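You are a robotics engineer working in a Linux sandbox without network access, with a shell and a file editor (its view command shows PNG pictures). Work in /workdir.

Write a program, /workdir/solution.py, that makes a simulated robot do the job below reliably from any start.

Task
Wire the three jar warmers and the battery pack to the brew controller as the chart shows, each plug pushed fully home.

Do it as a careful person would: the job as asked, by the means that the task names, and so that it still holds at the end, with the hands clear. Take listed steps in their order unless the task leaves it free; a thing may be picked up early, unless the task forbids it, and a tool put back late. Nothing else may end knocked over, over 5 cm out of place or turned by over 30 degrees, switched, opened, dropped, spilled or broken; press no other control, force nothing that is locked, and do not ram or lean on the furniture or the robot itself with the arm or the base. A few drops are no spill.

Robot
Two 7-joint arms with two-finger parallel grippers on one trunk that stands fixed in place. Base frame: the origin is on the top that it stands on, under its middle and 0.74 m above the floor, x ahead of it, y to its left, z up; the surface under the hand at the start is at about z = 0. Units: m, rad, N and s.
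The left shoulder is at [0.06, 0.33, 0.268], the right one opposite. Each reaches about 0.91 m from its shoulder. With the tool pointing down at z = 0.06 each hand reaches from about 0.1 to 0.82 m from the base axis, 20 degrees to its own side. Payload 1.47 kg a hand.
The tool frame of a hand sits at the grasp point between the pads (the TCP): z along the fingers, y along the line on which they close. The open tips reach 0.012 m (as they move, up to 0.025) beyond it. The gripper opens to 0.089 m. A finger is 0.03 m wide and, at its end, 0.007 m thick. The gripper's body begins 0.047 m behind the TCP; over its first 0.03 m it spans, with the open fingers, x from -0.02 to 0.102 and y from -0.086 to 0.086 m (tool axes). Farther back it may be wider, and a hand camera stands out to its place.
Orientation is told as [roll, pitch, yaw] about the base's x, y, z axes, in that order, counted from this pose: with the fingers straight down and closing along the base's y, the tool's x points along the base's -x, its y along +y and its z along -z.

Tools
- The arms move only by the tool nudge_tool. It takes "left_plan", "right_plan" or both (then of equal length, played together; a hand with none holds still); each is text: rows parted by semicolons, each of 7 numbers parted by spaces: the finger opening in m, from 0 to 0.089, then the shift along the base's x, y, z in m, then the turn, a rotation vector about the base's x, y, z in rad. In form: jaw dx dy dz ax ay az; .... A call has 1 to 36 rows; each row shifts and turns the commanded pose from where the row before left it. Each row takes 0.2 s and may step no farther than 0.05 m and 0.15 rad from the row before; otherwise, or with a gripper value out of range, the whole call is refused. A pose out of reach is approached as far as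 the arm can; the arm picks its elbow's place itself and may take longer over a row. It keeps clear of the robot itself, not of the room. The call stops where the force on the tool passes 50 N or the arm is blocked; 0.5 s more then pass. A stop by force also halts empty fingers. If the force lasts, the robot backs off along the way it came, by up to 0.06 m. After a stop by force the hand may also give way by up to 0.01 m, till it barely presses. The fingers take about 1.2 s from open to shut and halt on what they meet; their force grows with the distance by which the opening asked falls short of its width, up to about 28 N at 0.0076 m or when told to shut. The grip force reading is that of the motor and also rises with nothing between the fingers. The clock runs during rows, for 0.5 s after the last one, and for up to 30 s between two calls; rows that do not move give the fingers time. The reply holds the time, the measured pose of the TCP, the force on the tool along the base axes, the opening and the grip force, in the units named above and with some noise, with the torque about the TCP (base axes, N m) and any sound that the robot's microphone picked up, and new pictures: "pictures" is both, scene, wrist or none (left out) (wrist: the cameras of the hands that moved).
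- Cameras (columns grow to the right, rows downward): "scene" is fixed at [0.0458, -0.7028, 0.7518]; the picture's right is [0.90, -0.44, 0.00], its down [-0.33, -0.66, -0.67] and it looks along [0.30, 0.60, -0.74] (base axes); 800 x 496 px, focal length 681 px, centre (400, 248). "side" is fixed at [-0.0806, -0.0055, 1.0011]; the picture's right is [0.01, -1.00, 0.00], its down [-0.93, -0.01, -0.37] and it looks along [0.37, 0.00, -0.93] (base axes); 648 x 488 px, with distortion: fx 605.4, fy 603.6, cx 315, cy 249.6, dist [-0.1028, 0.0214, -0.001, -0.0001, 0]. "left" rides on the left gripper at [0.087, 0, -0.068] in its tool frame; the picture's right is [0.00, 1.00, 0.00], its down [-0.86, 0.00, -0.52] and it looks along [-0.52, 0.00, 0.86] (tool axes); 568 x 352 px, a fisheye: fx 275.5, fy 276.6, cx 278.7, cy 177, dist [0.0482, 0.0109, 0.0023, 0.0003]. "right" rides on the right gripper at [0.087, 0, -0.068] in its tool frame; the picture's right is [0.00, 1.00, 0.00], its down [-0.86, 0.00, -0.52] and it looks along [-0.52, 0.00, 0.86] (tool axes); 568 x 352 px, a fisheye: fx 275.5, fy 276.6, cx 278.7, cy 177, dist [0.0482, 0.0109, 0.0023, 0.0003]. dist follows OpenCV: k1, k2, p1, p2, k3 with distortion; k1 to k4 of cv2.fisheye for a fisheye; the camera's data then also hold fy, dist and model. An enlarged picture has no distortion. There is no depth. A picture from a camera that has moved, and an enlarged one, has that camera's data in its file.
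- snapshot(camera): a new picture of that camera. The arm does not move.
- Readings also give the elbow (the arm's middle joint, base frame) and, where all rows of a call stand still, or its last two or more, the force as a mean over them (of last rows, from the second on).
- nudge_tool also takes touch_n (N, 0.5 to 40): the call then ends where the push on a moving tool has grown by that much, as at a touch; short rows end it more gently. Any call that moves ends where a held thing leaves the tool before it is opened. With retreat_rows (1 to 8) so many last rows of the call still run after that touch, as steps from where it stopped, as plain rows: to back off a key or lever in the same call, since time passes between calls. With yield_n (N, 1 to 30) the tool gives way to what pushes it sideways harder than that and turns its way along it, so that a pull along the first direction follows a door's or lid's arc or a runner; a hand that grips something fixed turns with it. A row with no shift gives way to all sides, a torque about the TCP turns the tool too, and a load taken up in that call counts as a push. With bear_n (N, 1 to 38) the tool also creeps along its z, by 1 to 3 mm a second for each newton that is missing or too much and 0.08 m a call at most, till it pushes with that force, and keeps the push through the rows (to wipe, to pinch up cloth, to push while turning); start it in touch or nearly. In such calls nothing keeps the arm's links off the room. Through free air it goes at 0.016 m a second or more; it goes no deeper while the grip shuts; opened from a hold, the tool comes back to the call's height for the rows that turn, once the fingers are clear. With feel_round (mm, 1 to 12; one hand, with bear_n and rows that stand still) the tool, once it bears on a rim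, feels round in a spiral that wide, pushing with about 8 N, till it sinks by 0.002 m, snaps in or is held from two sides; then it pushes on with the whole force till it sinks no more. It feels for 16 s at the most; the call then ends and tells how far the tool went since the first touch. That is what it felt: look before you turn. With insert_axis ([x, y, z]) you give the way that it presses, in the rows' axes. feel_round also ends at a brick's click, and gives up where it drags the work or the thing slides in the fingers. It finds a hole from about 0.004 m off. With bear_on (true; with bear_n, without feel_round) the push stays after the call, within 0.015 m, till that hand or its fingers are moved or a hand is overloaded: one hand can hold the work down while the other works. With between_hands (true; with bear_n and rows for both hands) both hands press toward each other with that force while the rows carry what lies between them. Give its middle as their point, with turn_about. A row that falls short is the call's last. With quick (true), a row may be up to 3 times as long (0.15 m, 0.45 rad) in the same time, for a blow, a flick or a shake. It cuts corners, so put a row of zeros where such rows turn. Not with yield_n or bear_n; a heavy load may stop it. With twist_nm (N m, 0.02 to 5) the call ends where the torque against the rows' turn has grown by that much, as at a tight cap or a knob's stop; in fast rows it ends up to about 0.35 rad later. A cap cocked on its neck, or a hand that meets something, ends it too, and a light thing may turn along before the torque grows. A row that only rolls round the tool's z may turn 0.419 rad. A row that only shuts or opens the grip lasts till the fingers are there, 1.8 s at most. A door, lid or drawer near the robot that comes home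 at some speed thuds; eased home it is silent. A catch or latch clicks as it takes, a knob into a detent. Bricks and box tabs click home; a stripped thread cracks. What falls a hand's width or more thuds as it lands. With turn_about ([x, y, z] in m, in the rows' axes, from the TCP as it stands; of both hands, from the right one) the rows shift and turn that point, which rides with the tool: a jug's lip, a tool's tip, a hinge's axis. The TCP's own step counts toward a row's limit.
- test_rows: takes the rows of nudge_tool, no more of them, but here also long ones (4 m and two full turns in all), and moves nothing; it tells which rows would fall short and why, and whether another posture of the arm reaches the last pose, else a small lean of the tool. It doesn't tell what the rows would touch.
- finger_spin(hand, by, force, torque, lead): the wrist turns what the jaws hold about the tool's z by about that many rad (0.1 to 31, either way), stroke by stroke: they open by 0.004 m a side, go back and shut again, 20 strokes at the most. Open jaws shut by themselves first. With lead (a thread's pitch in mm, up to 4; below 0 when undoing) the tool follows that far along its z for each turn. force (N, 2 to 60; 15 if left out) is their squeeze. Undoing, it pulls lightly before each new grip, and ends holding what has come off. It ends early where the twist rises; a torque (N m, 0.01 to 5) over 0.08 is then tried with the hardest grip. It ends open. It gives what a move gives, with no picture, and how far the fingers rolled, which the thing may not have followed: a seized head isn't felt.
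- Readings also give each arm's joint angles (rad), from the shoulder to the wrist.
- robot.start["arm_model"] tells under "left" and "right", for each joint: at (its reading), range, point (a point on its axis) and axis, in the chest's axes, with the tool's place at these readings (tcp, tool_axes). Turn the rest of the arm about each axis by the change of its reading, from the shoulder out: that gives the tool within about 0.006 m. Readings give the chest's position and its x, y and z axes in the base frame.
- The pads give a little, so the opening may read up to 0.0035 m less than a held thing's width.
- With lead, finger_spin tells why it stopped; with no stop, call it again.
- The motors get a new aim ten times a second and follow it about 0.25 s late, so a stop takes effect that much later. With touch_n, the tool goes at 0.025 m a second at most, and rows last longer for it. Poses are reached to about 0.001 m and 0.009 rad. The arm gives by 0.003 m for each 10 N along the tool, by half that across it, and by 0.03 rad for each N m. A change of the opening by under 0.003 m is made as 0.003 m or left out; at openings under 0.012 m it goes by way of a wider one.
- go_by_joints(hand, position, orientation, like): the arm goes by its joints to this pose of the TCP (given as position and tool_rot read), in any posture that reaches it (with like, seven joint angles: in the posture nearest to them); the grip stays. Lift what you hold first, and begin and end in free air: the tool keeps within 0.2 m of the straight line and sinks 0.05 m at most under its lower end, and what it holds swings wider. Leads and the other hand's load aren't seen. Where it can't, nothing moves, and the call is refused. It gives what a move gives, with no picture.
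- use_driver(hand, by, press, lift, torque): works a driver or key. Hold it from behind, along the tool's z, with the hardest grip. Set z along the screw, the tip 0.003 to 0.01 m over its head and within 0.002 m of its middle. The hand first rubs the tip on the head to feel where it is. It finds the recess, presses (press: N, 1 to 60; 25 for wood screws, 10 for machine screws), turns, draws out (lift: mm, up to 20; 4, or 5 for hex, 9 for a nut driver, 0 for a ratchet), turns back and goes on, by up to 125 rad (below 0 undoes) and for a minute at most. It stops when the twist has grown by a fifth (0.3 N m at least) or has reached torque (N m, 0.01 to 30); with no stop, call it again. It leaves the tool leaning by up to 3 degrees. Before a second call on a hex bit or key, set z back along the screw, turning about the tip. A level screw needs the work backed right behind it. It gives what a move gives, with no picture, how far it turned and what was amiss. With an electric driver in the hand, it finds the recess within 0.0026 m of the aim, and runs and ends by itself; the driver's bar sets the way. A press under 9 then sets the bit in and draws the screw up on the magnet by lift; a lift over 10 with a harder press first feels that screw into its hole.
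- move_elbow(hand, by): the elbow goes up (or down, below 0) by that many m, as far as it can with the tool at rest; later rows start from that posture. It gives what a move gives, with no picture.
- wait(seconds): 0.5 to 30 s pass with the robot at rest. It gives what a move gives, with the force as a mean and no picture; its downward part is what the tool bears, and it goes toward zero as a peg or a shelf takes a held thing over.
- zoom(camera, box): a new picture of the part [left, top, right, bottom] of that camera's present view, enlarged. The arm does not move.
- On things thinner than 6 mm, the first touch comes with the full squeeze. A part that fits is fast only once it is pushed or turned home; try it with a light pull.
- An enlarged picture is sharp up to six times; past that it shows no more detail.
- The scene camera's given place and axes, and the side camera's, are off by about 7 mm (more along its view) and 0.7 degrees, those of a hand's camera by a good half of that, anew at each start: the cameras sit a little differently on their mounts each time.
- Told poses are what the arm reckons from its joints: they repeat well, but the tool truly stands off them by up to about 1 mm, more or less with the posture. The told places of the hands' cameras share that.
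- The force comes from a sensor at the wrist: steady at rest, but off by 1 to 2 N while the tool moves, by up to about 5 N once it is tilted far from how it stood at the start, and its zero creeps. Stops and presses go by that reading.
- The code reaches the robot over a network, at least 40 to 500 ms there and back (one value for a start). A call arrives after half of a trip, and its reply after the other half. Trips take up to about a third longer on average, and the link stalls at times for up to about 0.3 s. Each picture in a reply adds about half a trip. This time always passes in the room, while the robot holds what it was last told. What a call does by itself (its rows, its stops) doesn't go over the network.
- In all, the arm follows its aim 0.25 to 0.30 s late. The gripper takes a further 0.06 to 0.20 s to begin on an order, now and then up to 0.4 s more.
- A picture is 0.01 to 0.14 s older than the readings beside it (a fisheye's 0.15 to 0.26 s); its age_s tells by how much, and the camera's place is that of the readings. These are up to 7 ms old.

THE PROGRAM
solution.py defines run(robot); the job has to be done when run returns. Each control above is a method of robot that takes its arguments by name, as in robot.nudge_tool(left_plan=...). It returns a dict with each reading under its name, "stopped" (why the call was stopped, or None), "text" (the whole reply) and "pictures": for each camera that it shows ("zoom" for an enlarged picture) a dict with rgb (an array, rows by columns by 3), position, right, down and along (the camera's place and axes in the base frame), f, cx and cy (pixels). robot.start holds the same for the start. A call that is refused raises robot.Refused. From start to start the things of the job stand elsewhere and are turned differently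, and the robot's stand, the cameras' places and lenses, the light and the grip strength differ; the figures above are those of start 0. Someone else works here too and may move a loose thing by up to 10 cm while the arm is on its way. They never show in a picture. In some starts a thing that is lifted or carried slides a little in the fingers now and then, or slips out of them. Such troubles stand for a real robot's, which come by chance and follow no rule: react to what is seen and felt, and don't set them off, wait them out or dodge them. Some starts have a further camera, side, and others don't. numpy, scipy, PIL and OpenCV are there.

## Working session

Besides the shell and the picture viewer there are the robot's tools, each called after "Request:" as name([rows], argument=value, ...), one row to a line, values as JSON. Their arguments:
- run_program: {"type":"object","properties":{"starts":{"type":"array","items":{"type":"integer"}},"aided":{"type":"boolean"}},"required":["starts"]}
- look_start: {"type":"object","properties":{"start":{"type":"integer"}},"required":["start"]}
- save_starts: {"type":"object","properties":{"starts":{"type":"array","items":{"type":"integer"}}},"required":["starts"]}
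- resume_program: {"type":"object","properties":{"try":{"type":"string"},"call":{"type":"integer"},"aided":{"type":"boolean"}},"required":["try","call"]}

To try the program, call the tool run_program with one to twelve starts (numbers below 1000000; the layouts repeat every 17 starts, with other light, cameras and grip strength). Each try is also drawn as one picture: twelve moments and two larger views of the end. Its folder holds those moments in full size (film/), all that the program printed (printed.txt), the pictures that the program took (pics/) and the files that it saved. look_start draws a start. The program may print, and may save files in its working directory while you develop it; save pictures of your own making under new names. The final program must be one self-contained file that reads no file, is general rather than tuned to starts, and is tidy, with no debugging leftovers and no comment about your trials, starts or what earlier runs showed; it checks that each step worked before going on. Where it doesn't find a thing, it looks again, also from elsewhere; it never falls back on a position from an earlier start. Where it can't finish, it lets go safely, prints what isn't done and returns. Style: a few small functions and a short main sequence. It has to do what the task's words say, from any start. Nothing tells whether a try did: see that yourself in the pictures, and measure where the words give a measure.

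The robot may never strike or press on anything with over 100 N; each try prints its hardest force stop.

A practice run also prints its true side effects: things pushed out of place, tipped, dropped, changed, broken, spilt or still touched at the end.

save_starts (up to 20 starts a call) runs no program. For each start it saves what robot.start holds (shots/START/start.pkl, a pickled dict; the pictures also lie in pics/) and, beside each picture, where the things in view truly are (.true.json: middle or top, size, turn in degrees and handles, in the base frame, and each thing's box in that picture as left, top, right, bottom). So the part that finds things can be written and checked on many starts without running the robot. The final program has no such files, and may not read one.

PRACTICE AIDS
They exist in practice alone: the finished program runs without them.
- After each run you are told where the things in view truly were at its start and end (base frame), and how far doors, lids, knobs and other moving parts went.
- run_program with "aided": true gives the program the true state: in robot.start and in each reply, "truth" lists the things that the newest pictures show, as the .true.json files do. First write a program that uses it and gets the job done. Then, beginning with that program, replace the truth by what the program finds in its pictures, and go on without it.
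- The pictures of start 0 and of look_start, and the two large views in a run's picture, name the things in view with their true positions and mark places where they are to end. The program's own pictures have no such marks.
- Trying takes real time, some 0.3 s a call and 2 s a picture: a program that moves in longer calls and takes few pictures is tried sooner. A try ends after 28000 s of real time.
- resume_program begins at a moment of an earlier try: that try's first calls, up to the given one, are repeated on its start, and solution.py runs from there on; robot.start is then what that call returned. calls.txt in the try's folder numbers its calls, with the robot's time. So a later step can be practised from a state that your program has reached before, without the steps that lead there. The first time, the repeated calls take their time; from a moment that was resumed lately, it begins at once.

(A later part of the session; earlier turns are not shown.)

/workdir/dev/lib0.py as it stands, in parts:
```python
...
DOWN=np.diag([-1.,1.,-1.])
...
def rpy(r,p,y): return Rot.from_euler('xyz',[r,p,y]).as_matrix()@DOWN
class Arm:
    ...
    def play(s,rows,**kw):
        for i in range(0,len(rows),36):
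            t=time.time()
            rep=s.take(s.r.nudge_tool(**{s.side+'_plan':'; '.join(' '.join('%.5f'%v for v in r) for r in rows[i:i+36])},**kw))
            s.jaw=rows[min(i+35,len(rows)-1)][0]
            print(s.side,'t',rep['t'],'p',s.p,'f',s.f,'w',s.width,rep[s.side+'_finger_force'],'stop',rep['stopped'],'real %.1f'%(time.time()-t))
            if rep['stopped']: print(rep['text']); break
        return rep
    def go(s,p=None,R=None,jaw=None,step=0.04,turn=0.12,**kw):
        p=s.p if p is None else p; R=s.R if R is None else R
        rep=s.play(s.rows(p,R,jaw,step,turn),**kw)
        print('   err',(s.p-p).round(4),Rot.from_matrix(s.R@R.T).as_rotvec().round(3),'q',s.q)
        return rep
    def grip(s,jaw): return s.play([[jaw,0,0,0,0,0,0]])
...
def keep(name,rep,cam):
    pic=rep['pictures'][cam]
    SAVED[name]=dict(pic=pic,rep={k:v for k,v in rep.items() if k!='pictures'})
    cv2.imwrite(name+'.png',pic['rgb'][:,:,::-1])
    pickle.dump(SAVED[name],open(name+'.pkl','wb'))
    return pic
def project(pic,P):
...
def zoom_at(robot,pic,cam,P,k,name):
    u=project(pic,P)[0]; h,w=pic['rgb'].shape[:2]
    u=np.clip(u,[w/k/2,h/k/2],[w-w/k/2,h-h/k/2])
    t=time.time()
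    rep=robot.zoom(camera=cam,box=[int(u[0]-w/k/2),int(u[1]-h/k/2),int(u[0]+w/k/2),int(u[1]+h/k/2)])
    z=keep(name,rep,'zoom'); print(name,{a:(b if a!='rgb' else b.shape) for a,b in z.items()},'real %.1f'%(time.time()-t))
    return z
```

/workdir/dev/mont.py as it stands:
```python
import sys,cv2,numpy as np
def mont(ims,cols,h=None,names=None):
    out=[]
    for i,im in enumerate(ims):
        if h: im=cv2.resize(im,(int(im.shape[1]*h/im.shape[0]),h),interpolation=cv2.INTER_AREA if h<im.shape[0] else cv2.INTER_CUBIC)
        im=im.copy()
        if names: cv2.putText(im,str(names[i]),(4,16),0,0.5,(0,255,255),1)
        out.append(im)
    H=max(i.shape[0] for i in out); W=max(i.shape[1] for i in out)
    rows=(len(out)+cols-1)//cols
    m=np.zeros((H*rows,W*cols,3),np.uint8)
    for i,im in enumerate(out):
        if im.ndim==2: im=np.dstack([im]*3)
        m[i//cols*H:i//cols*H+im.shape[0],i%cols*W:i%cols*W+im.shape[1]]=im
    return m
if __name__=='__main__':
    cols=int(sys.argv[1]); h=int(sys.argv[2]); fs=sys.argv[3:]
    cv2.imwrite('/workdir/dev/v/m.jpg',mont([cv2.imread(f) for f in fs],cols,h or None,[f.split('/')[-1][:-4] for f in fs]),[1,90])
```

View /workdir/dev/v/m.jpg

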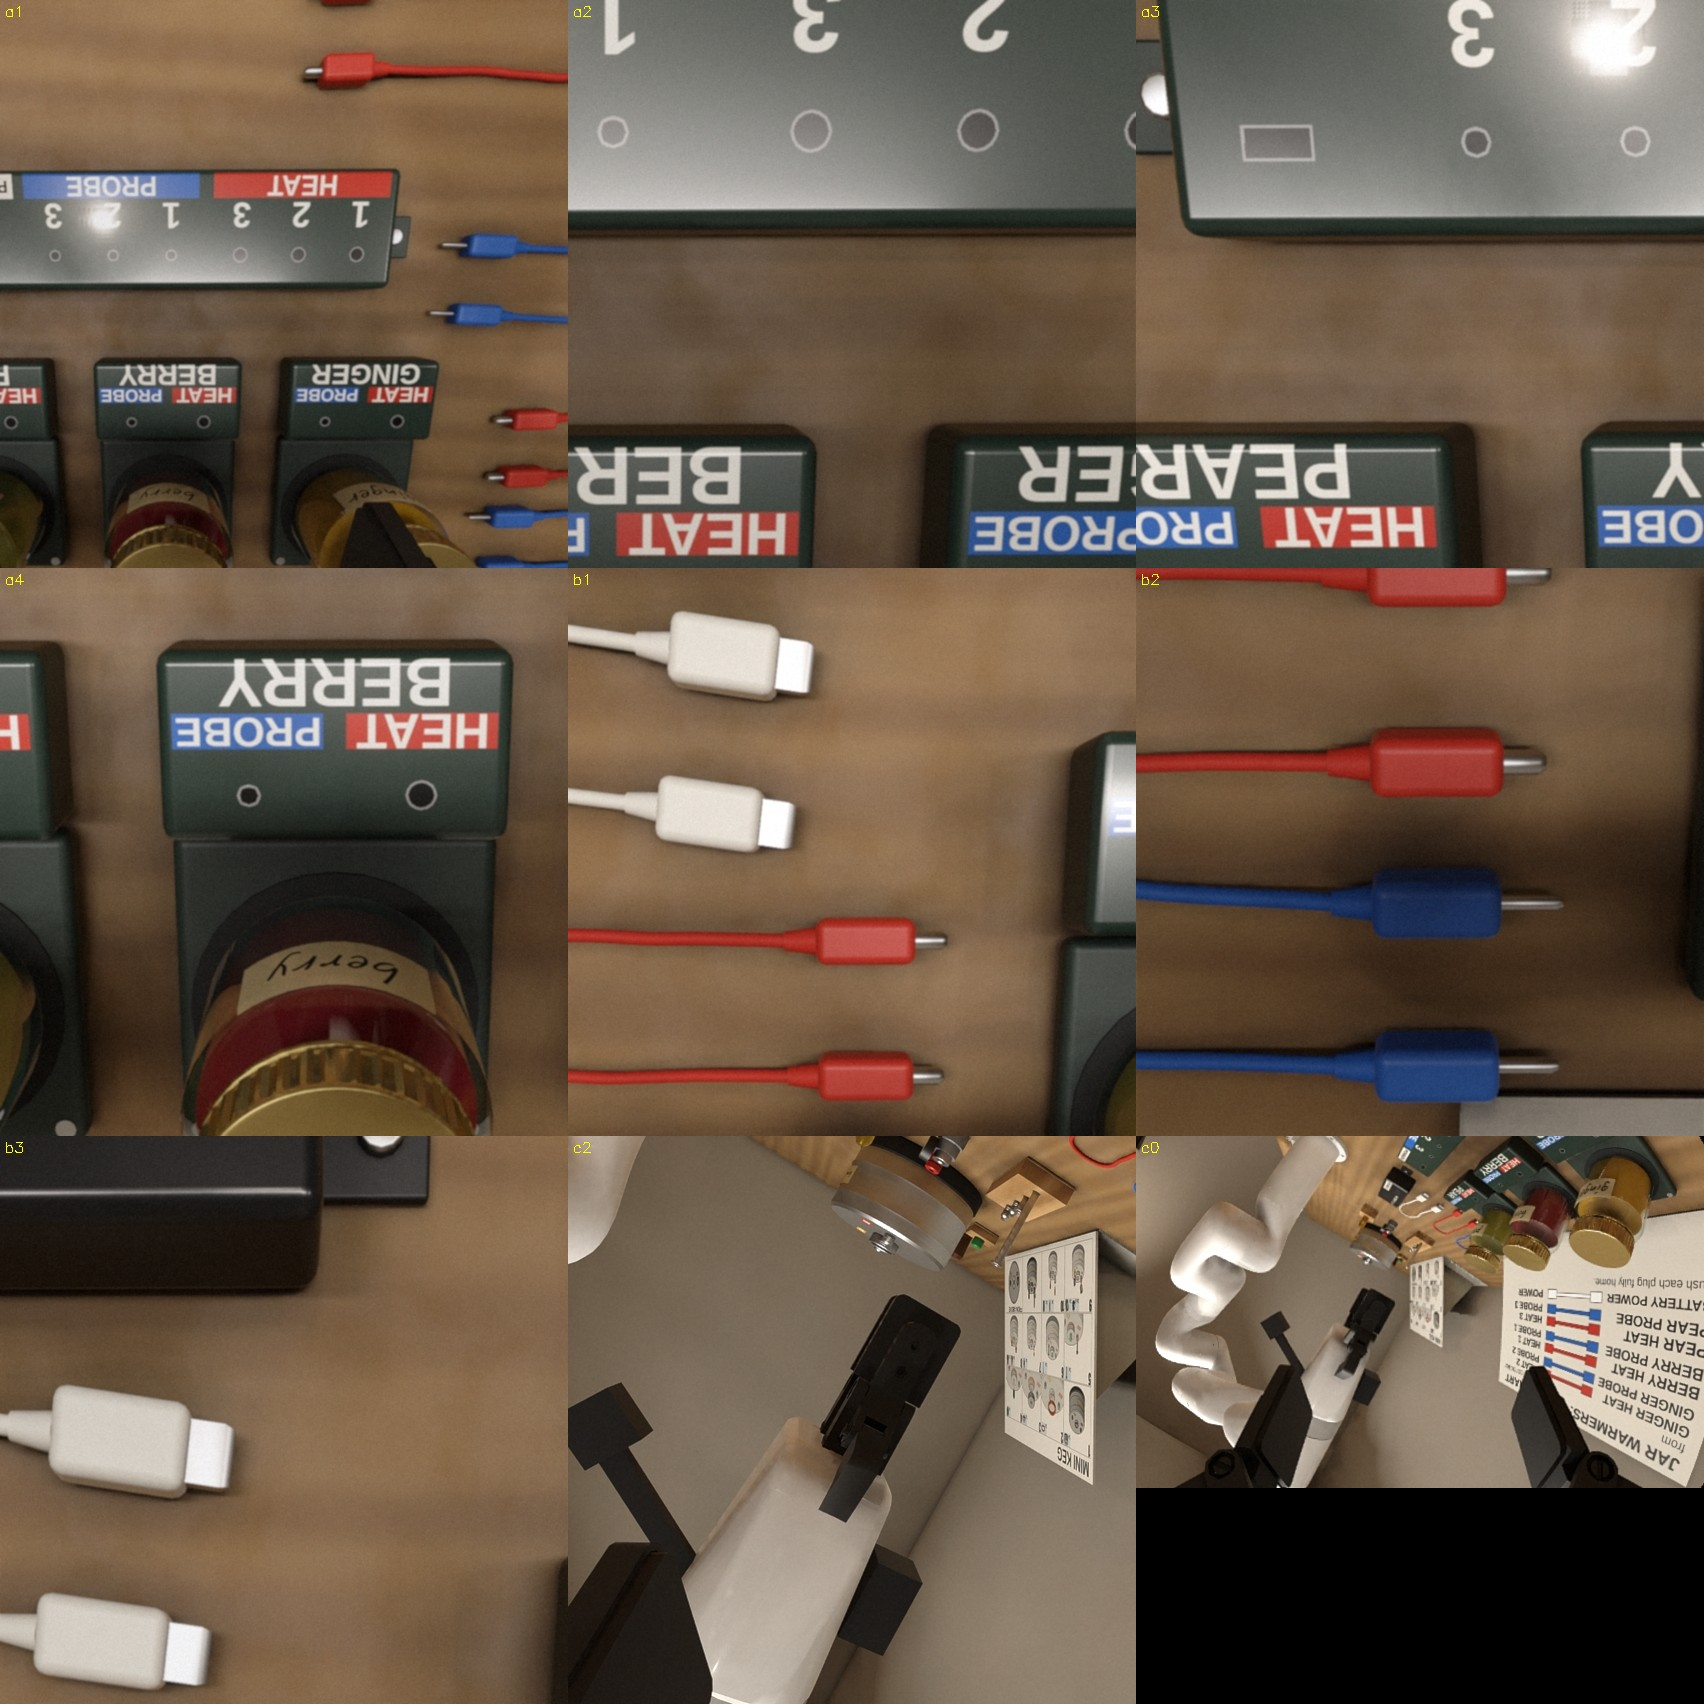

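View /workdir/runs/002_start0/s1.png

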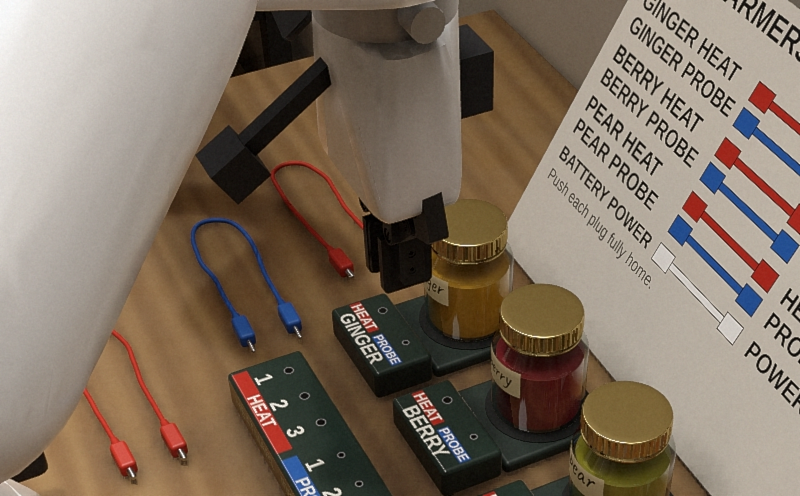

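```bash
cd /workdir; cat > dev/tools.py <<'EOF'
import sys; sys.path.insert(0,'/workdir/dev')
from lib0 import *
from mont import mont
def load(f): return pickle.load(open(f,'rb'))
def rays(pic,uv):
    u=(np.atleast_2d(uv).astype(float)-[pic['cx'],pic['cy']])/[pic['f'],pic.get('fy',pic['f'])]
    if pic.get('model')=='fisheye':
        r=np.hypot(*u.T)+1e-12; th=r.copy(); k=pic['dist']
        for _ in range(12): th=r/(1+k[0]*th**2+k[1]*th**4+k[2]*th**6+k[3]*th**8)
        c=np.c_[u*(np.sin(th)/r)[:,None],np.cos(th)]
    else:
        v=u.copy()
        if pic.get('dist') is not None:
            k=pic['dist']
            for _ in range(10): r2=(v**2).sum(1,keepdims=True); v=u/(1+k[0]*r2+k[1]*r2**2)
        c=np.c_[v,np.ones(len(v))]; c/=np.linalg.norm(c,axis=1,keepdims=True)
    return c@np.array([pic['right'],pic['down'],pic['along']])
def onz(pic,uv,z):
    d=rays(pic,uv); return pic['position']+d*((z-pic['position'][2])/d[:,2:])
def ortho(pic,x0,x1,y0,y1,z,res=0.0005):
    X,Y=np.meshgrid(np.arange(x1,x0,-res),np.arange(y1,y0,-res),indexing='ij')
    uv=project(pic,np.c_[X.ravel(),Y.ravel(),np.full(X.size,z)]).reshape(*X.shape,2).astype(np.float32)
    return cv2.remap(pic['rgb'][:,:,::-1].copy(),uv[...,0],uv[...,1],cv2.INTER_CUBIC)
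def tri(obs):
    A=np.zeros((3,3)); b=np.zeros(3)
    for pic,uv in obs:
        d=rays(pic,uv)[0]; M=np.eye(3)-np.outer(d,d); A+=M; b+=M@pic['position']
    return np.linalg.solve(A,b)
EOF
python3 -c "
import sys; sys.path.insert(0,'dev')
from tools import *
g=lambda n: load(f'runs/002_start0/{n}.pkl')['pic']
a1=g('a1');a4=g('a4');s1=g('s1');a2=g('a2');a3=g('a3');b2=g('b2');b1=g('b1')
print(tri([(a1,(356,254)),(s1,(289,371))]),tri([(a1,(397,421)),(s1,(382,311))]),tri([(a4,(421,227)),(s1,(447,399))]))
for z in (0.02,0.025,):
  print(onz(a1,[(356,254),(298,254),(240,255),(171,255),(113,255),(55,255),(397,421),(325,421),(203,422),(131,422),(10,423)],z).round(4))
print(onz(a3,[(105,125),(177,160)],0.024), onz(a2,[(222,131),(263,131),(30,131),(60,131)],0.024))
print(onz(b2,[(192,194),(235,194),(367,194),(410,194),(300,160),(300,228),(237,336),(365,336),(427,336)],0.0065).round(4))
print(onz(b1,[(70,246),(90,246),(190,250),(225,256),(140,210),(137,282),(210,232),(208,280)],0.005).round(4))
"

```

```text
[0.26697136 0.05502061 0.03625166] [0.35900041 0.08621511 0.03936173] [ 0.36125389 -0.0263936   0.03735612]
[[ 0.2671  0.0599  0.02  ]
 [ 0.2671  0.0267  0.02  ]
 [ 0.2676 -0.0064  0.02  ]
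 [ 0.2676 -0.0459  0.02  ]
 [ 0.2675 -0.0791  0.02  ]
 [ 0.2675 -0.1123  0.02  ]
 [ 0.3657  0.0957  0.02  ]
 [ 0.3657  0.0508  0.02  ]
 [ 0.3664 -0.0255  0.02  ]
 [ 0.3664 -0.0706  0.02  ]
 [ 0.367  -0.1465  0.02  ]]
[[ 0.2677  0.0578  0.025 ]
 [ 0.2676  0.0253  0.025 ]
 [ 0.2681 -0.0072  0.025 ]
 [ 0.2681 -0.0459  0.025 ]
 [ 0.2681 -0.0785  0.025 ]
 [ 0.268  -0.1112  0.025 ]
 [ 0.3644  0.0931  0.025 ]
 [ 0.3644  0.0489  0.025 ]
 [ 0.3651 -0.0259  0.025 ]
 [ 0.3651 -0.0702  0.025 ]
 [ 0.3657 -0.1447  0.025 ]]
[[ 0.26484944 -0.1594363   0.024     ]
 [ 0.27166173 -0.14529683  0.024     ]] [[ 0.26787687 -0.01115557  0.024     ]
 [ 0.26788489 -0.00310533  0.024     ]
 [ 0.26783925 -0.04887249  0.024     ]
 [ 0.26784513 -0.04297724  0.024     ]]
[[ 0.4197 -0.2895  0.0065]
 [ 0.4197 -0.2805  0.0065]
 [ 0.4197 -0.2527  0.0065]
 [ 0.4197 -0.2437  0.0065]
 [ 0.4124 -0.2668  0.0065]
 [ 0.4272 -0.2668  0.0065]
 [ 0.4519 -0.2804  0.0065]
 [ 0.4519 -0.2526  0.0065]
 [ 0.4519 -0.2391  0.0065]]
[[ 0.3458 -0.3291  0.005 ]
 [ 0.3458 -0.3237  0.005 ]
 [ 0.3469 -0.2964  0.005 ]
 [ 0.3484 -0.2869  0.005 ]
 [ 0.3365 -0.3096  0.005 ]
 [ 0.3553 -0.3113  0.005 ]
 [ 0.3422 -0.2908  0.005 ]
 [ 0.3548 -0.2917  0.005 ]]
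```

```bash
cd /workdir; cat > dev/e2.py <<'EOF'
def frame(d,u,a):
    d=np.array(d,float);u=np.array(u,float)
    x=d*np.sin(a)+u*np.cos(a); z=d*np.cos(a)-u*np.sin(a)
    return np.c_[x,np.cross(z,x),z]
def look(robot,name,P,k=2.5,cam='scene'):
    return zoom_at(robot,robot.start['pictures'][cam],cam,P,k,name)
def run(robot):
    L=Arm(robot,'left'); A=Arm(robot,'right')
    A.go([0.19,-0.12,0.06],rpy(0,0,0),jaw=0.013)
    A.go([0.19,-0.12,0.035]); print('table'); A.go([0.19,-0.12,0.015],step=0.002,touch_n=3); print(A.rep['text'])
    A.go([0.19,-0.12,0.1]); A.go([0.268,-0.13,0.07]); print('ctrl');A.go([0.268,-0.13,0.04],step=0.002,touch_n=3)
    A.go([0.268,-0.13,0.1]);A.go([0.335,-0.165,0.1]);A.go([0.335,-0.165,0.07]); print('warm');A.go([0.335,-0.165,0.04],step=0.002,touch_n=3)
    A.go([0.335,-0.165,0.15])
    a=np.radians(40); R=frame([0,1,0],[0,0,1],a)
    A.go([0.381,-0.28,0.15],R,jaw=0.03)
    A.go([0.381,-0.28,0.04])
    keep('p0',robot.snapshot(camera='right'),'right')
    A.go([0.381,-0.28,0.015],step=0.002,touch_n=3)
    A.go(A.p+[0,0,0.0015])
    look(robot,'p1',A.p,4)
    keep('p2',robot.snapshot(camera='right'),'right')
    A.grip(0.0)
    p0=A.p.copy(); R0=A.R.copy()
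    look(robot,'p3',A.p,4)
    A.go(A.p+[0,0,0.08])
    pic=keep('p4',robot.snapshot(camera='right'),'right')
    zoom_at(robot,pic,'right',A.p+[0,0.02,-0.02],3,'p5')
    look(robot,'p6',A.p,2)
    tip=R0.T@(np.array([0.381,-0.246,0.0065])-p0); print('tip',tip)
    R=frame([0,0,-1],[-1,0,0],a)
    S=np.array([0.3635,-0.143,0.03])
    A.go(S+[-0.02,-0.03,0.08]-R@tip,R)
    look(robot,'p7',A.p,1.5)
    A.go(S+[0,0,0.01]-R@tip,R)
    look(robot,'p8',S,4)
    pic=keep('p9',robot.snapshot(camera='right'),'right')
    zoom_at(robot,pic,'right',S,3,'pa')
    A.go(A.p-[0,0,0.02],step=0.002,touch_n=3)
    rep=A.play([[0,0,0,0,0,0,0]]*5,bear_n=25,feel_round=5,insert_axis=[0,0,-1]); print(rep['text'])
    zoom_at(robot,pic,'right',S,3,'pb')
    look(robot,'pc',S,4)
    A.grip(0.022)
    A.go(A.p+[-0.05,0,0.1]); A.go([0.2,-0.2,0.3])
    look(robot,'pd',S,2)
    look(robot,'pe',S,2,'side')
EOF
cat dev/lib0.py dev/e2.py > solution.py
```

```text
(no output)
```

Request:
run_program(starts=[0], aided=true)

```text
start 0: the program ran to its end; ended at 69 s after 39 calls; force stops 0; side effects: none; picture: runs/003_start0/film.png
truly, at the start (base frame, m): red lead middle [0.148, 0.146, 0.003]; red plug middle [0.13, 0.048, 0.007], turned -178.0 degrees; red plug middle [0.17, 0.049, 0.007], turned -178.0 degrees; red lead middle [0.401, -0.366, 0.003]; red plug middle [0.381, -0.269, 0.007], turned -180.0 degrees; red plug middle [0.421, -0.269, 0.007], turned -180.0 degrees; red lead middle [0.386, 0.287, 0.003]; red plug middle [0.369, 0.189, 0.007], turned -178.0 degrees; red plug middle [0.409, 0.191, 0.007], turned -178.0 degrees; blue lead middle [0.473, -0.366, 0.003]; blue plug middle [0.453, -0.266, 0.007], turned -180.0 degrees; blue plug middle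 [0.493, -0.266, 0.007], turned -180.0 degrees; blue lead middle [0.287, 0.239, 0.003]; blue plug middle [0.262, 0.141, 0.007], turned 177.0 degrees; blue plug middle [0.302, 0.139, 0.007], turned 177.0 degrees; blue lead middle [0.457, 0.285, 0.003]
truly, at the end (base frame, m): red lead middle [0.148, 0.146, 0.003]; red plug middle [0.13, 0.048, 0.007], turned -178.0 degrees; red plug middle [0.17, 0.049, 0.007], turned -178.0 degrees; red lead middle [0.431, -0.174, 0.115]; red plug middle [0.365, -0.146, 0.047], turned -90.0 degrees; red plug middle [0.43, -0.228, 0.02], turned -153.0 degrees; red lead middle [0.386, 0.287, 0.003]; red plug middle [0.369, 0.189, 0.007], turned -178.0 degrees; red plug middle [0.409, 0.191, 0.007], turned -178.0 degrees; blue lead middle [0.473, -0.366, 0.003]; blue plug middle [0.453, -0.266, 0.007], turned -180.0 degrees; blue plug middle [0.493, -0.266, 0.007], turned -180.0 degrees; blue lead middle [0.287, 0.239, 0.003]; blue plug middle [0.262, 0.141, 0.007], turned 177.0 degrees; blue plug middle [0.302, 0.139, 0.007], turned 177.0 degrees; blue lead middle [0.457, 0.285, 0.003]
, 0.38]
left_wrist_torque: [0.06, -0.02, 0.0]
left_gripper_width: 0.0888
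left_finger_force: 0.0
left_joint angles: [1.415, -0.688, -0.892, 2.306, -0.532, 1.346, -2.361]
left_elbow: [0.075, 0.4951, 0.515]
right_position: [0.3423, -0.1456, 0.057]
right_tool_rot: [-0.004, -0.724, 0.002]
right_contact_force: [1.4, 2.9, 1.2]
right_mean force: [-0.18, 1.03, 8.73]
right_wrist_torque: [-0.23, 0.2, -0.21]
right_gripper_width: 0.0129
right_finger_force: 28.0
right_joint angles: [0.237, -0.162, 0.475, 2.866, -1.93, 0.414, -0.569]
right_elbow: [0.053, -0.307, 0.565]
right joints allow a turn about the tool's z of: [3.665, -2.443]
the right tool went since the first touch: [0.0021, -0.0035, -0.0052]
chest position: [0.0001, -0.0001, 0.2682]
chest axes: [[1.0, 0.0, 0.0], [0.0, 1.0, 0.0], [0.0, 0.0, 1.0]]
stopped in row 5 (right hand): it sank and bears again, or is held from two sides; the commanded pose is now the measured one
pb {'position': array([ 0.2314, -0.1448,  0.0491]), 'right': array([ 4.0e-04,  1.0e+00, -4.5e-03]), 'down': array([0.2987, 0.0042, 0.9543]), 'along': array([ 0.9543, -0.0019, -0.2987]), 'f': 784.8, 'cx': 287.6, 'cy': 250.1, 'age_s': 0.212, 'rgb': (568, 568, 3)} real 1.7
pc {'position': array([ 0.0458, -0.7028,  0.7518]), 'right': array([ 0.8956, -0.4448,  0.    ]), 'down': array([-0.3297, -0.6638, -0.6713]), 'along': array([ 0.2986,  0.6013, -0.7412]), 'f': 2725.5, 'cx': 300.0, 'cy': 228.0, 'age_s': 0.047, 'rgb': (496, 800, 3)} real 1.5
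right t 63.1 p [ 0.3422 -0.1456  0.0571] f [1.7 2.3 0.3] w 0.0221 0.0 stop None real 1.9
right t 65.4 p [ 0.2926 -0.1446  0.156 ] f [1.6 2.3 0.2] w 0.0221 0.0 stop None real 1.7
   err [ 0.0004  0.001  -0.0011] [-0.002  0.001 -0.002] q [ 0.778 -0.845  0.208  3.101 -0.827  0.588 -1.55 ]
right t 67.4 p [ 0.1999 -0.2004  0.3009] f [1.6 2.4 0.6] w 0.0221 0.1 stop None real 1.5
   err [-0.0001 -0.0004  0.0009] [ 0.004 -0.001  0.004] q [ 1.222 -1.47   0.276  2.889 -0.417  1.496 -1.876]
pd {'position': array([ 0.0458, -0.7028,  0.7518]), 'right': array([ 0.8956, -0.4448,  0.    ]), 'down': array([-0.3297, -0.6638, -0.6713]), 'along': array([ 0.2986,  0.6013, -0.7412]), 'f': 1362.7, 'cx': 350.0, 'cy': 238.0, 'age_s': 0.044, 'rgb': (496, 800, 3)} real 0.9
pe {'position': array([-0.0806, -0.0055,  1.0011]), 'right': array([ 0.0112, -0.9999,  0.    ]), 'down': array([-0.9301, -0.0104, -0.3671]), 'along': array([ 0.3671,  0.0041, -0.9302]), 'f': 1180.9, 'cx': 163.0, 'cy': 307.0, 'age_s': 0.018, 'rgb': (488, 648, 3)} real 1.1
```

```bash
cd /workdir/runs/003_start0; grep -E "^(right t|   err|table|ctrl|warm|tip|stopped)" printed.txt | cut -c1-170; python3 ../../dev/mont.py 4 380 p1.png p3.png p2.png p5.png p6.png p7.png p8.png pa.png pb.png pc.png pd.png pe.png
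```

```text
right t 2.4 p [ 0.1889 -0.1199  0.0603] f [-0.1  0.   0. ] w 0.0129 0.0 stop None real 1.7
   err [-0.0011  0.0001  0.0003] [-0.004  0.     0.   ] q [ 0.915 -0.443  0.138  3.018  0.106  0.567 -2.192]
right t 3.6 p [ 0.1909 -0.1204  0.0348] f [-0.1  0.2  0. ] w 0.0129 0.0 stop None real 0.8
   err [ 0.0009 -0.0004 -0.0002] [ 0.004  0.002 -0.   ] q [ 0.908 -0.307  0.138  3.028  0.103  0.421 -2.197]
table
right t 6.0 p [ 0.1899 -0.1197  0.0253] f [-0.1  0.3 -0.1] w 0.0129 0.1 stop stopped in row 7 (right hand): the force on the tool changed by as much as was asked; the com
stopped in row 7 (right hand): the force on the tool changed by as much as was asked; the commanded pose now lies on the row's line, as far along as the tool got
   err [-0.0001  0.0003  0.0103] [ 0.    -0.002  0.   ] q [ 0.908 -0.257  0.143  3.033  0.101  0.363 -2.19 ]
stopped in row 7 (right hand): the force on the tool changed by as much as was asked; the commanded pose now lies on the row's line, as far along as the tool got
right t 7.3 p [ 0.1902 -0.1204  0.1001] f [-0.1  0.4  0.2] w 0.0129 0.0 stop None real 1.5
   err [ 0.0002 -0.0004  0.0001] [ 0.004 -0.003  0.   ] q [ 0.92  -0.613  0.115  2.979  0.094  0.768 -2.196]
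right t 8.8 p [ 0.2685 -0.1299  0.0698] f [-0.2  0.3  0.2] w 0.0129 0.0 stop None real 1.3
   err [ 0.0005  0.0001 -0.0002] [-0.002  0.005 -0.   ] q [ 0.782 -0.3   -0.021  2.873 -0.007  0.571 -2.374]
ctrl
right t 11.5 p [ 0.2683 -0.1299  0.0574] f [-0.2 -0.1  1.2] w 0.0129 0.1 stop stopped in row 8 (right hand): the force on the tool changed by as much as was asked; the co
stopped in row 8 (right hand): the force on the tool changed by as much as was asked; the commanded pose now lies on the row's line, as far along as the tool got
   err [0.0003 0.0001 0.0174] [-0.002 -0.002  0.   ] q [ 0.782 -0.253 -0.019  2.883 -0.009  0.51  -2.37 ]
right t 12.9 p [ 0.2676 -0.1304  0.0998] f [0.  0.3 0.2] w 0.0129 0.1 stop None real 1.2
   err [-0.0004 -0.0004 -0.0002] [ 0.002 -0.002  0.   ] q [ 0.782 -0.41  -0.019  2.848 -0.01   0.702 -2.368]
right t 15.0 p [ 0.3347 -0.1647  0.0997] f [-0.2  0.2  0. ] w 0.0129 0.1 stop None real 1.4
   err [-0.0003  0.0003 -0.0003] [-0.002  0.002 -0.   ] q [ 0.688 -0.284 -0.154  2.744 -0.068  0.681 -2.55 ]
right t 16.2 p [ 0.3344 -0.1645  0.0706] f [-0.3 -0.2 -0.3] w 0.0129 0.1 stop None real 0.8
   err [-0.0006  0.0005  0.0006] [0.    0.002 0.   ] q [ 0.693 -0.192 -0.161  2.768 -0.056  0.565 -2.559]
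warm
right t 19.4 p [ 0.3354 -0.1647  0.0534] f [0.1 0.1 0.5] w 0.0129 0.2 stop stopped in row 11 (right hand): the force on the tool changed by as much as was asked; the comm
stopped in row 11 (right hand): the force on the tool changed by as much as was asked; the commanded pose now lies on the row's line, as far along as the tool got
   err [0.0004 0.0003 0.0134] [ 0.    -0.002  0.   ] q [ 0.696 -0.129 -0.164  2.777 -0.044  0.492 -2.569]
right t 21.7 p [ 0.3355 -0.1647  0.1498] f [-0.1  0.2  0. ] w 0.0129 0.1 stop None real 1.7
   err [ 0.0005  0.0003 -0.0002] [0. 0. 0.] q [ 0.682 -0.408 -0.143  2.674 -0.073  0.873 -2.543]
right t 25.7 p [ 0.3807 -0.2811  0.1496] f [-1.   0.4 -1.6] w 0.0297 0.1 stop None real 2.5
   err [-0.0003 -0.0011 -0.0004] [ 0.    -0.004  0.   ] q [ 0.415 -0.202 -0.761  2.599  0.759  1.148 -2.374]
right t 28.0 p [ 0.3803 -0.2799  0.0406] f [-0.9  0.4 -1.8] w 0.0297 0.0 stop None real 1.5
   err [-0.0007  0.0001  0.0006] [-0.001  0.001 -0.002] q [ 0.415  0.272 -0.731  2.56   1.136  1.176 -2.812]
right t 31.4 p [ 0.3821 -0.2798  0.0274] f [-0.7  0.2 -1.1] w 0.0297 0.0 stop stopped in row 9 (right hand): the force on the tool changed by as much as was asked; the co
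stopped in row 9 (right hand): the force on the tool changed by as much as was asked; the commanded pose now lies on the row's line, as far along as the tool got
   err [0.0011 0.0002 0.0124] [-0.     0.001  0.002] q [ 0.396  0.333 -0.705  2.543  1.178  1.187 -2.852]
right t 32.6 p [ 0.3816 -0.2798  0.0289] f [-0.9  0.5 -1.6] w 0.0297 0.1 stop None real 0.9
   err [-0.0005  0.     -0.    ] [ 0.    -0.001 -0.002] q [ 0.398  0.326 -0.707  2.545  1.173  1.185 -2.848]
right t 35.7 p [ 0.3816 -0.2798  0.0288] f [-1.   0.5 -1.8] w 0.0129 28.0 stop None real 1.8
right t 39.0 p [ 0.3814 -0.2799  0.1091] f [-0.9  0.5 -1.7] w 0.0129 28.0 stop None real 3.4
   err [-0.0002 -0.0001  0.0003] [0. 0. 0.] q [ 0.431 -0.037 -0.77   2.599  0.895  1.134 -2.539]
tip [ 0.00467082 -0.0007404   0.04022096]
right t 45.6 p [ 0.3228 -0.1716  0.1431] f [ 1.9  2.1 -0.5] w 0.0131 28.2 stop None real 7.8
   err [ 0.0016  0.0007 -0.0007] [ 0.     0.    -0.005] q [ 0.407 -0.834  0.356  3.159 -0.66   0.3   -1.824]
right t 48.9 p [ 0.3404 -0.143   0.0745] f [ 1.5  2.2 -0.3] w 0.0131 28.0 stop None real 4.5
   err [-0.0008 -0.0007  0.0007] [-0.002  0.     0.005] q [ 0.222 -0.26   0.463  2.883 -1.773  0.321 -0.75 ]
right t 53.6 p [ 0.3403 -0.1417  0.0622] f [1.1 2.2 0.7] w 0.0131 28.0 stop stopped in row 9 (right hand): the force on the tool changed by as much as was asked; the comm
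stopped in row 9 (right hand): the force on the tool changed by as much as was asked; the commanded pose now lies on the row's line, as far along as the tool got
   err [-0.0001  0.0013  0.0077] [0. 0. 0.] q [ 0.229 -0.19   0.471  2.866 -1.857  0.365 -0.654]
right t 60.1 p [ 0.3423 -0.1456  0.057 ] f [1.4 2.9 1.2] w 0.0129 28.0 stop stopped in row 5 (right hand): it sank and bears again, or is held from two sides; the command
stopped in row 5 (right hand): it sank and bears again, or is held from two sides; the commanded pose is now the measured one
stopped in row 5 (right hand): it sank and bears again, or is held from two sides; the commanded pose is now the measured one
right t 63.1 p [ 0.3422 -0.1456  0.0571] f [1.7 2.3 0.3] w 0.0221 0.0 stop None real 1.9
right t 65.4 p [ 0.2926 -0.1446  0.156 ] f [1.6 2.3 0.2] w 0.0221 0.0 stop None real 1.7
   err [ 0.0004  0.001  -0.0011] [-0.002  0.001 -0.002] q [ 0.778 -0.845  0.208  3.101 -0.827  0.588 -1.55 ]
right t 67.4 p [ 0.1999 -0.2004  0.3009] f [1.6 2.4 0.6] w 0.0221 0.1 stop None real 1.5
   err [-0.0001 -0.0004  0.0009] [ 0.004 -0.001  0.004] q [ 1.222 -1.47   0.276  2.889 -0.417  1.496 -1.876]
```

View /workdir/dev/v/m.jpg

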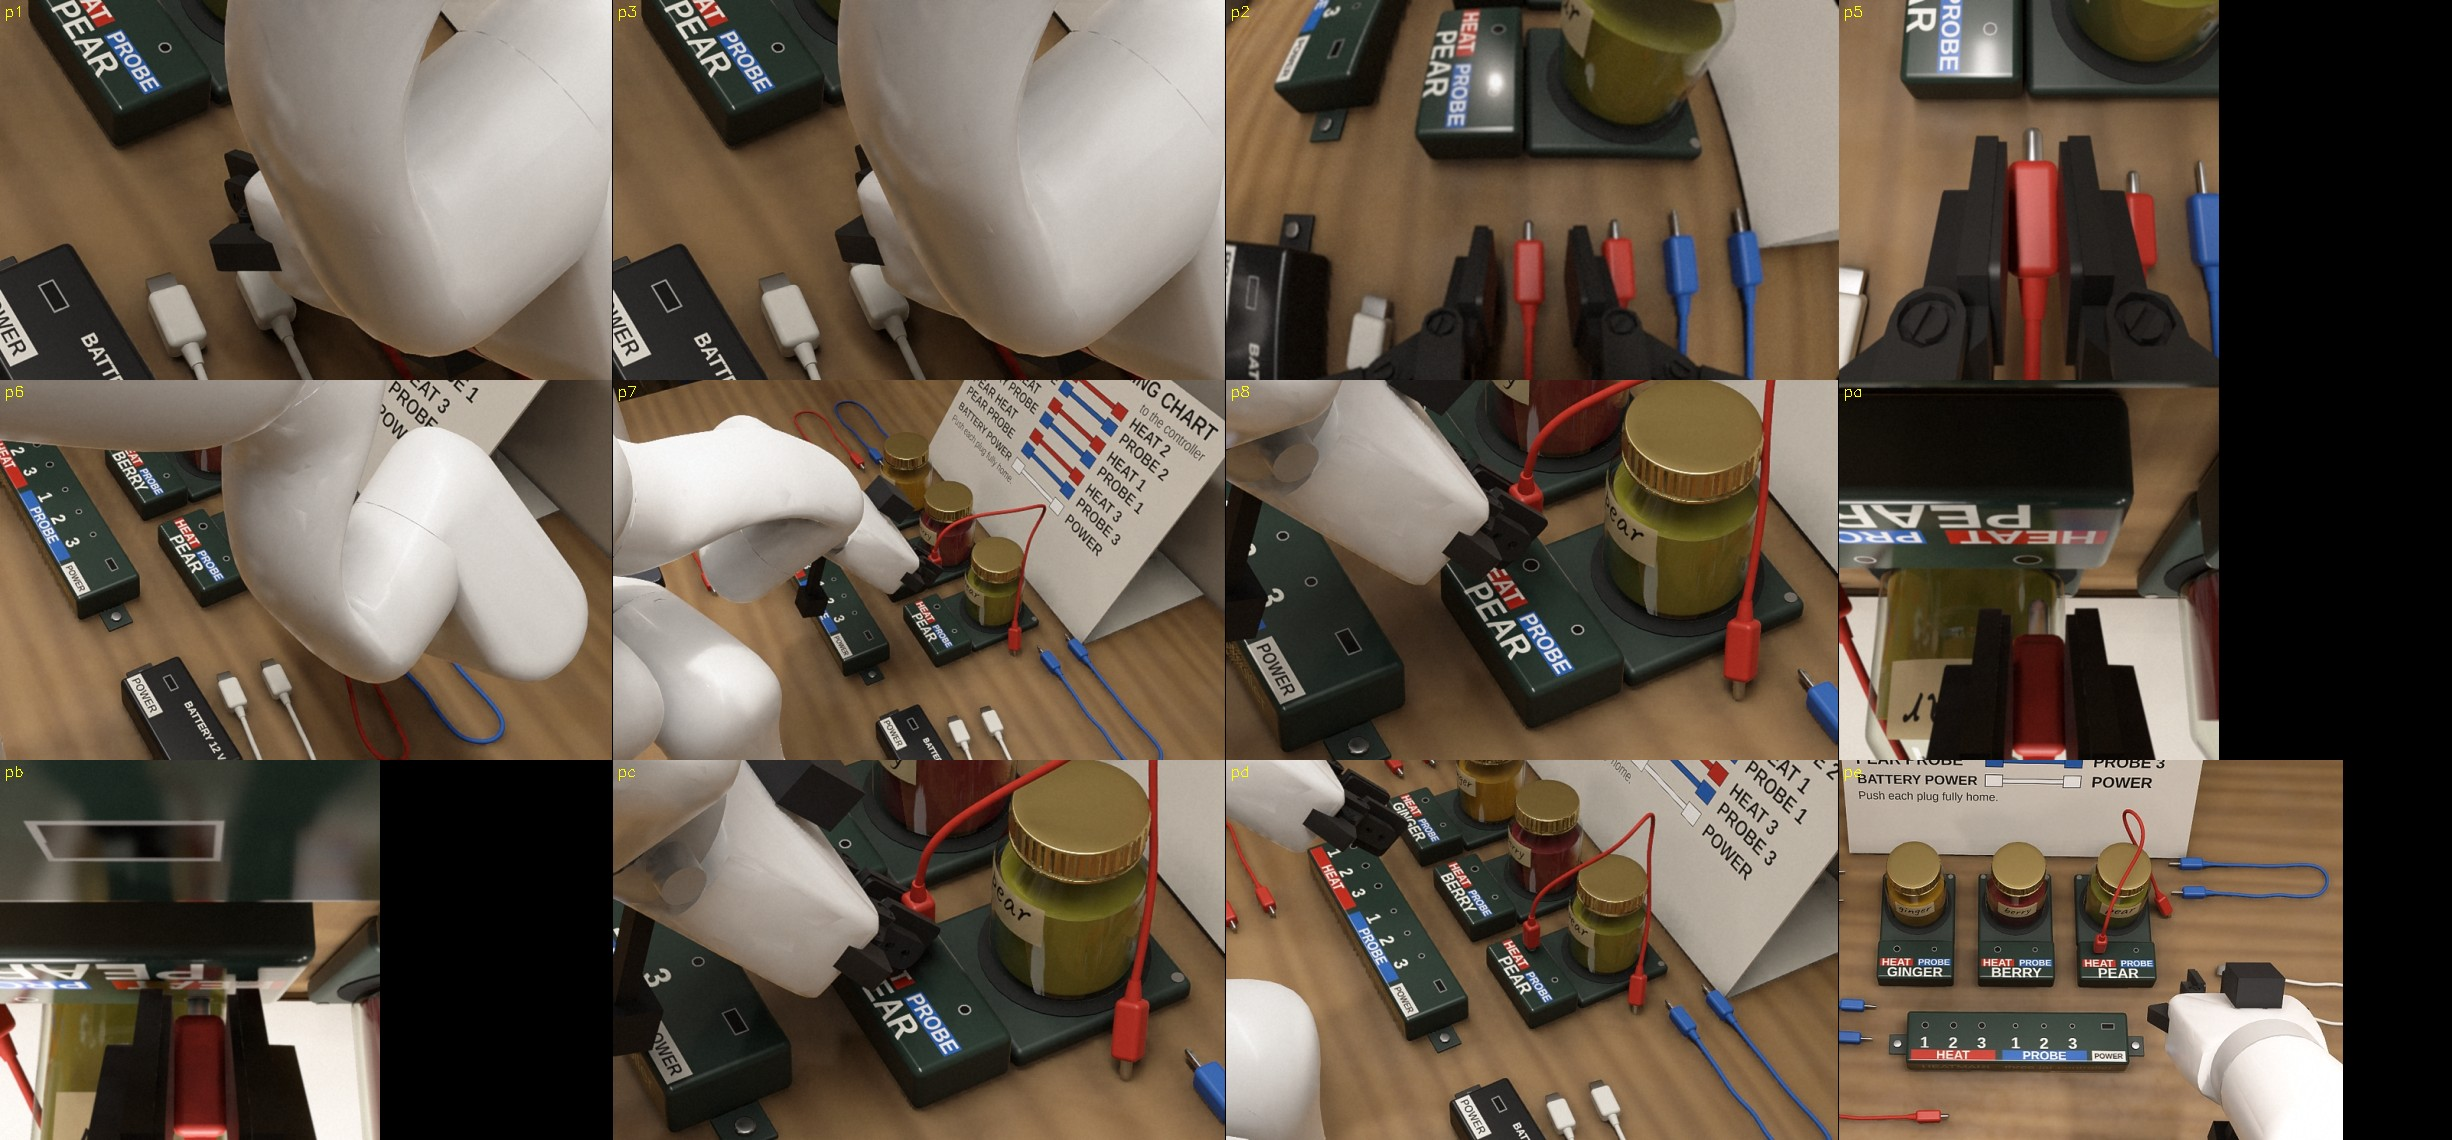

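```bash
cd /workdir
cat > dev/kin.py <<'EOF'
from tools import *
st=load('/workdir/shots/0/start.pkl')
class Kin:
    def __init__(s,side):
        m=st['arm_model'][side]; s.at=np.array(m['at']); s.lim=np.array(m['range']); s.pt=np.array(m['point'])+[0,0,0.268]
        s.ax=np.array(m['axis']); s.ax/=np.linalg.norm(s.ax,axis=1,keepdims=True)
        s.tcp=np.array(m['tcp'])+[0,0,0.268]; s.R0=Rot.from_matrix(np.array(m['tool_axes']).T).as_matrix()
    def fk(s,q):
        R=np.eye(3); t=np.zeros(3); P=[];A=[]
        Qs=Rot.from_rotvec(s.ax*(q-s.at)[:,None]).as_matrix()
        for i in range(7):
            P.append(R@s.pt[i]+t); A.append(R@s.ax[i])
            Q=Qs[i]; t=t+R@(s.pt[i]-Q@s.pt[i]); R=R@Q
        return R@s.tcp+t,R@s.R0,np.array(P),np.array(A)
    def ik(s,p,R,q,n=60):
        q=q.copy()
        for _ in range(n):
            p1,R1,P,A=s.fk(q)
            e=np.r_[p-p1,0.3*Rot.from_matrix(R@R1.T).as_rotvec()]
            if np.linalg.norm(e)<2e-4: return q,True
            J=np.r_[np.cross(A,p1-P).T,0.3*A.T]
            dq=J.T@np.linalg.solve(J@J.T+1e-4*np.eye(6),e)
            q=np.clip(q+dq*min(1,0.4/np.abs(dq).max()),s.lim[:,0],s.lim[:,1])
        return q,False
def frame(d,u,a):
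    d=np.array(d,float);u=np.array(u,float)
    x=d*np.sin(a)+u*np.cos(a); z=d*np.cos(a)-u*np.sin(a)
    return np.c_[x,np.cross(z,x),z]
def up(az,a=30): return frame([0,0,-1],[np.cos(np.radians(az)),np.sin(np.radians(az)),0],np.radians(a))
EOF
cat > dev/k1.py <<'EOF'
from kin import *
np.set_printoptions(precision=2,suppress=True,linewidth=200)
K={s:Kin(s) for s in('left','right')}
p,R,P,A=K['right'].fk(np.array([0.237,-0.162,0.475,2.866,-1.93,0.414,-0.569]));print(p,Rot.from_matrix(R@DOWN).as_euler('xyz'),P[3])
rng=np.random.default_rng(0)
def best(side,S,az):
    k=K[side]; R=up(az); p=np.array(S)-R[:,2]*0.015; out={}
    for i in range(40):
        q=np.array([rng.uniform(0,1.6),rng.uniform(-.8,.3),rng.uniform(-1.2,1.2),2.5,rng.uniform(-1.5,1.5),0.7,rng.uniform(-3,3)])
        q,ok=k.ik(p,R,q)
        if ok and k.fk(q)[2][3][2]>0.45 and abs(q[2])<1.6 and q[5]>0:
            m=np.minimum(q-k.lim[:,0],k.lim[:,1]-q); m[3]*=3; m=min(m.min(),q[5]*2); key=int(np.sign(q[6]))
            if m>out.get(key,(-1,))[0]: out[key]=(m,q)
    return out
for name,side,S,azs in [('GP','left',[.365,.048,.045],[100,120,135,150,165,180]),('BH','left',[.365,-.026,.045],[120,150,180]),('PH','right',[.365,-.146,.045],[180,200,220,240,260]),
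  ('H1','right',[.268,.056,.05],[160,180,200,220,240]),('P2','right',[.268,-.078,.05],[140,160,180,200,220,240]),('H3','left',[.268,-.008,.05],[120,140,160,180,200]),('PW','left',[.268,-.152,.05],[180]),('BAT','right',[.27,-.29,.05],[0,90,180,270]),
  ('catch','left',[.33,0,.33],[60,90,120,150,180])]:
    for az in azs: print(name,side,az,*[f'| {m:.2f} {q}' for k,(m,q) in sorted(best(side,S,az).items())])
EOF
cd dev; time python3 k1.py
```

```text
[ 0.34 -0.15  0.06] [-0.   -0.73  0.  ] [ 0.05 -0.31  0.56]
GP left 100 | 1.01 [ 2.04  0.23 -1.34  2.61  1.54  0.53  1.09]
GP left 120 | 0.44 [ 1.98  0.15 -1.13  2.61  1.85  0.22  1.19]
GP left 135
GP left 150 | 0.17 [ 0.17  0.09  0.44  2.57 -2.    0.08 -1.08]
GP left 165 | 0.57 [-0.25  0.09  0.96  2.62 -1.64  0.28 -1.14]
GP left 180 | 0.93 [-0.16  0.11  0.98  2.6  -1.39  0.46 -1.07]
BH left 120 | 0.44 [ 1.83  0.31 -0.85  2.45  1.8   0.22  1.42]
BH left 150 | 0.69 [-0.13  0.31  0.93  2.46 -1.7   0.34 -1.34]
BH left 180 | 1.26 [ 0.23  0.28  0.76  2.39 -1.31  0.63 -1.07]
PH right 180 | 1.03 [ 1.7  -0.3  -1.17  2.81 -1.69  0.51 -1.1 ]
PH right 200 | 0.45 [ 1.58 -0.24 -1.23  2.79 -2.04  0.22 -1.2 ]
PH right 220 | 0.08 [ 0.23 -0.06  0.46  2.7   2.37  0.04  0.78]
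PH right 240 | 0.59 [ 0.02 -0.13  0.57  2.81  1.69  0.29  1.07]
PH right 260 | 0.97 [ 0.02 -0.1   0.4   2.77  1.29  0.48  0.99]
H1 right 160 | 1.78 [ 0.75  0.28  0.56  2.29 -0.92  0.9  -0.8 ]
H1 right 180 | 1.65 [ 0.09  0.41  1.2   2.41 -1.3   0.92 -0.88]
H1 right 200 | 1.00 [ 0.21  0.17  0.94  2.53 -1.38  0.5  -1.12]
H1 right 220 | 1.03 [-0.33  0.42  1.37  2.57 -1.74  0.52 -1.32]
H1 right 240 | 0.04 [ 0.22  0.2   0.66  2.48 -2.06  0.02 -1.29]
P2 right 140 | 1.61 [ 1.21 -0.01 -0.04  2.62 -0.7   0.83 -0.71]
P2 right 160 | 1.23 [ 1.58 -0.12 -0.44  2.75 -0.97  0.72 -0.83]
P2 right 180 | 0.91 [ 1.62 -0.24 -0.59  2.86 -1.3   0.6  -0.96]
P2 right 200 | 0.72 [ 1.54 -0.31 -0.69  2.92 -1.64  0.43 -1.13]
P2 right 220 | 0.52 [ 1.63 -0.36 -1.    2.91 -1.99  0.26 -1.33] | 0.26 [-0.06 -0.46  1.43  2.87  2.11  0.13  1.8 ]
P2 right 240 | 0.36 [ 1.82 -0.51 -1.43  2.89 -2.06  0.18 -1.86] | 0.13 [ 0.68 -0.19  0.4   2.83  2.24  0.06  0.95]
H3 left 120
H3 left 140 | 0.22 [ 0.25  0.    0.65  2.66 -1.86  0.11 -1.11]
H3 left 160 | 0.68 [ 1.28 -0.02 -0.22  2.68 -1.39  0.34 -1.12]
H3 left 180 | 1.20 [ 0.17  0.07  1.02  2.6  -1.12  0.6  -0.98]
H3 left 200 | 1.74 [ 0.09  0.32  1.18  2.44 -1.08  0.97 -0.71]
PW left 180 | 1.59 [ 0.99  0.41  0.36  2.1  -1.    0.8  -1.05]
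BAT right 0 | 1.53 [ 1.48 -0.37 -1.39  2.65 -0.3   1.12  0.4 ]
BAT right 90 | 1.02 [ 1.85 -0.92 -1.3   2.82 -1.13  1.57 -0.07]
BAT right 180
BAT right 270 | 0.38 [-0.47 -0.47  0.23  3.03  0.81  0.91  0.68]
catch left 60 | 1.67 [-0.07 -0.32  0.56  2.06  0.7   1.44  1.39]
catch left 90 | 1.22 [ 0.02 -0.56  0.51  2.27  0.78  1.2   1.83]
catch left 120 | 0.39 [ 1.99 -0.98 -0.8   2.38 -0.87  1.09 -2.66] | 0.75 [-0.15 -0.84  0.71  2.37  0.89  1.11  2.3 ]
catch left 150 | 0.99 [ 1.97 -0.79 -0.69  2.34 -0.93  1.2  -2.06] | 0.14 [-0.24 -1.02  0.85  2.36  0.8   1.08  2.91]
catch left 180 | 1.36 [ 1.63 -0.44 -0.41  2.21 -0.71  1.25 -1.69]
real	0m7.732s
user	0m7.409s
sys	0m0.199s
```

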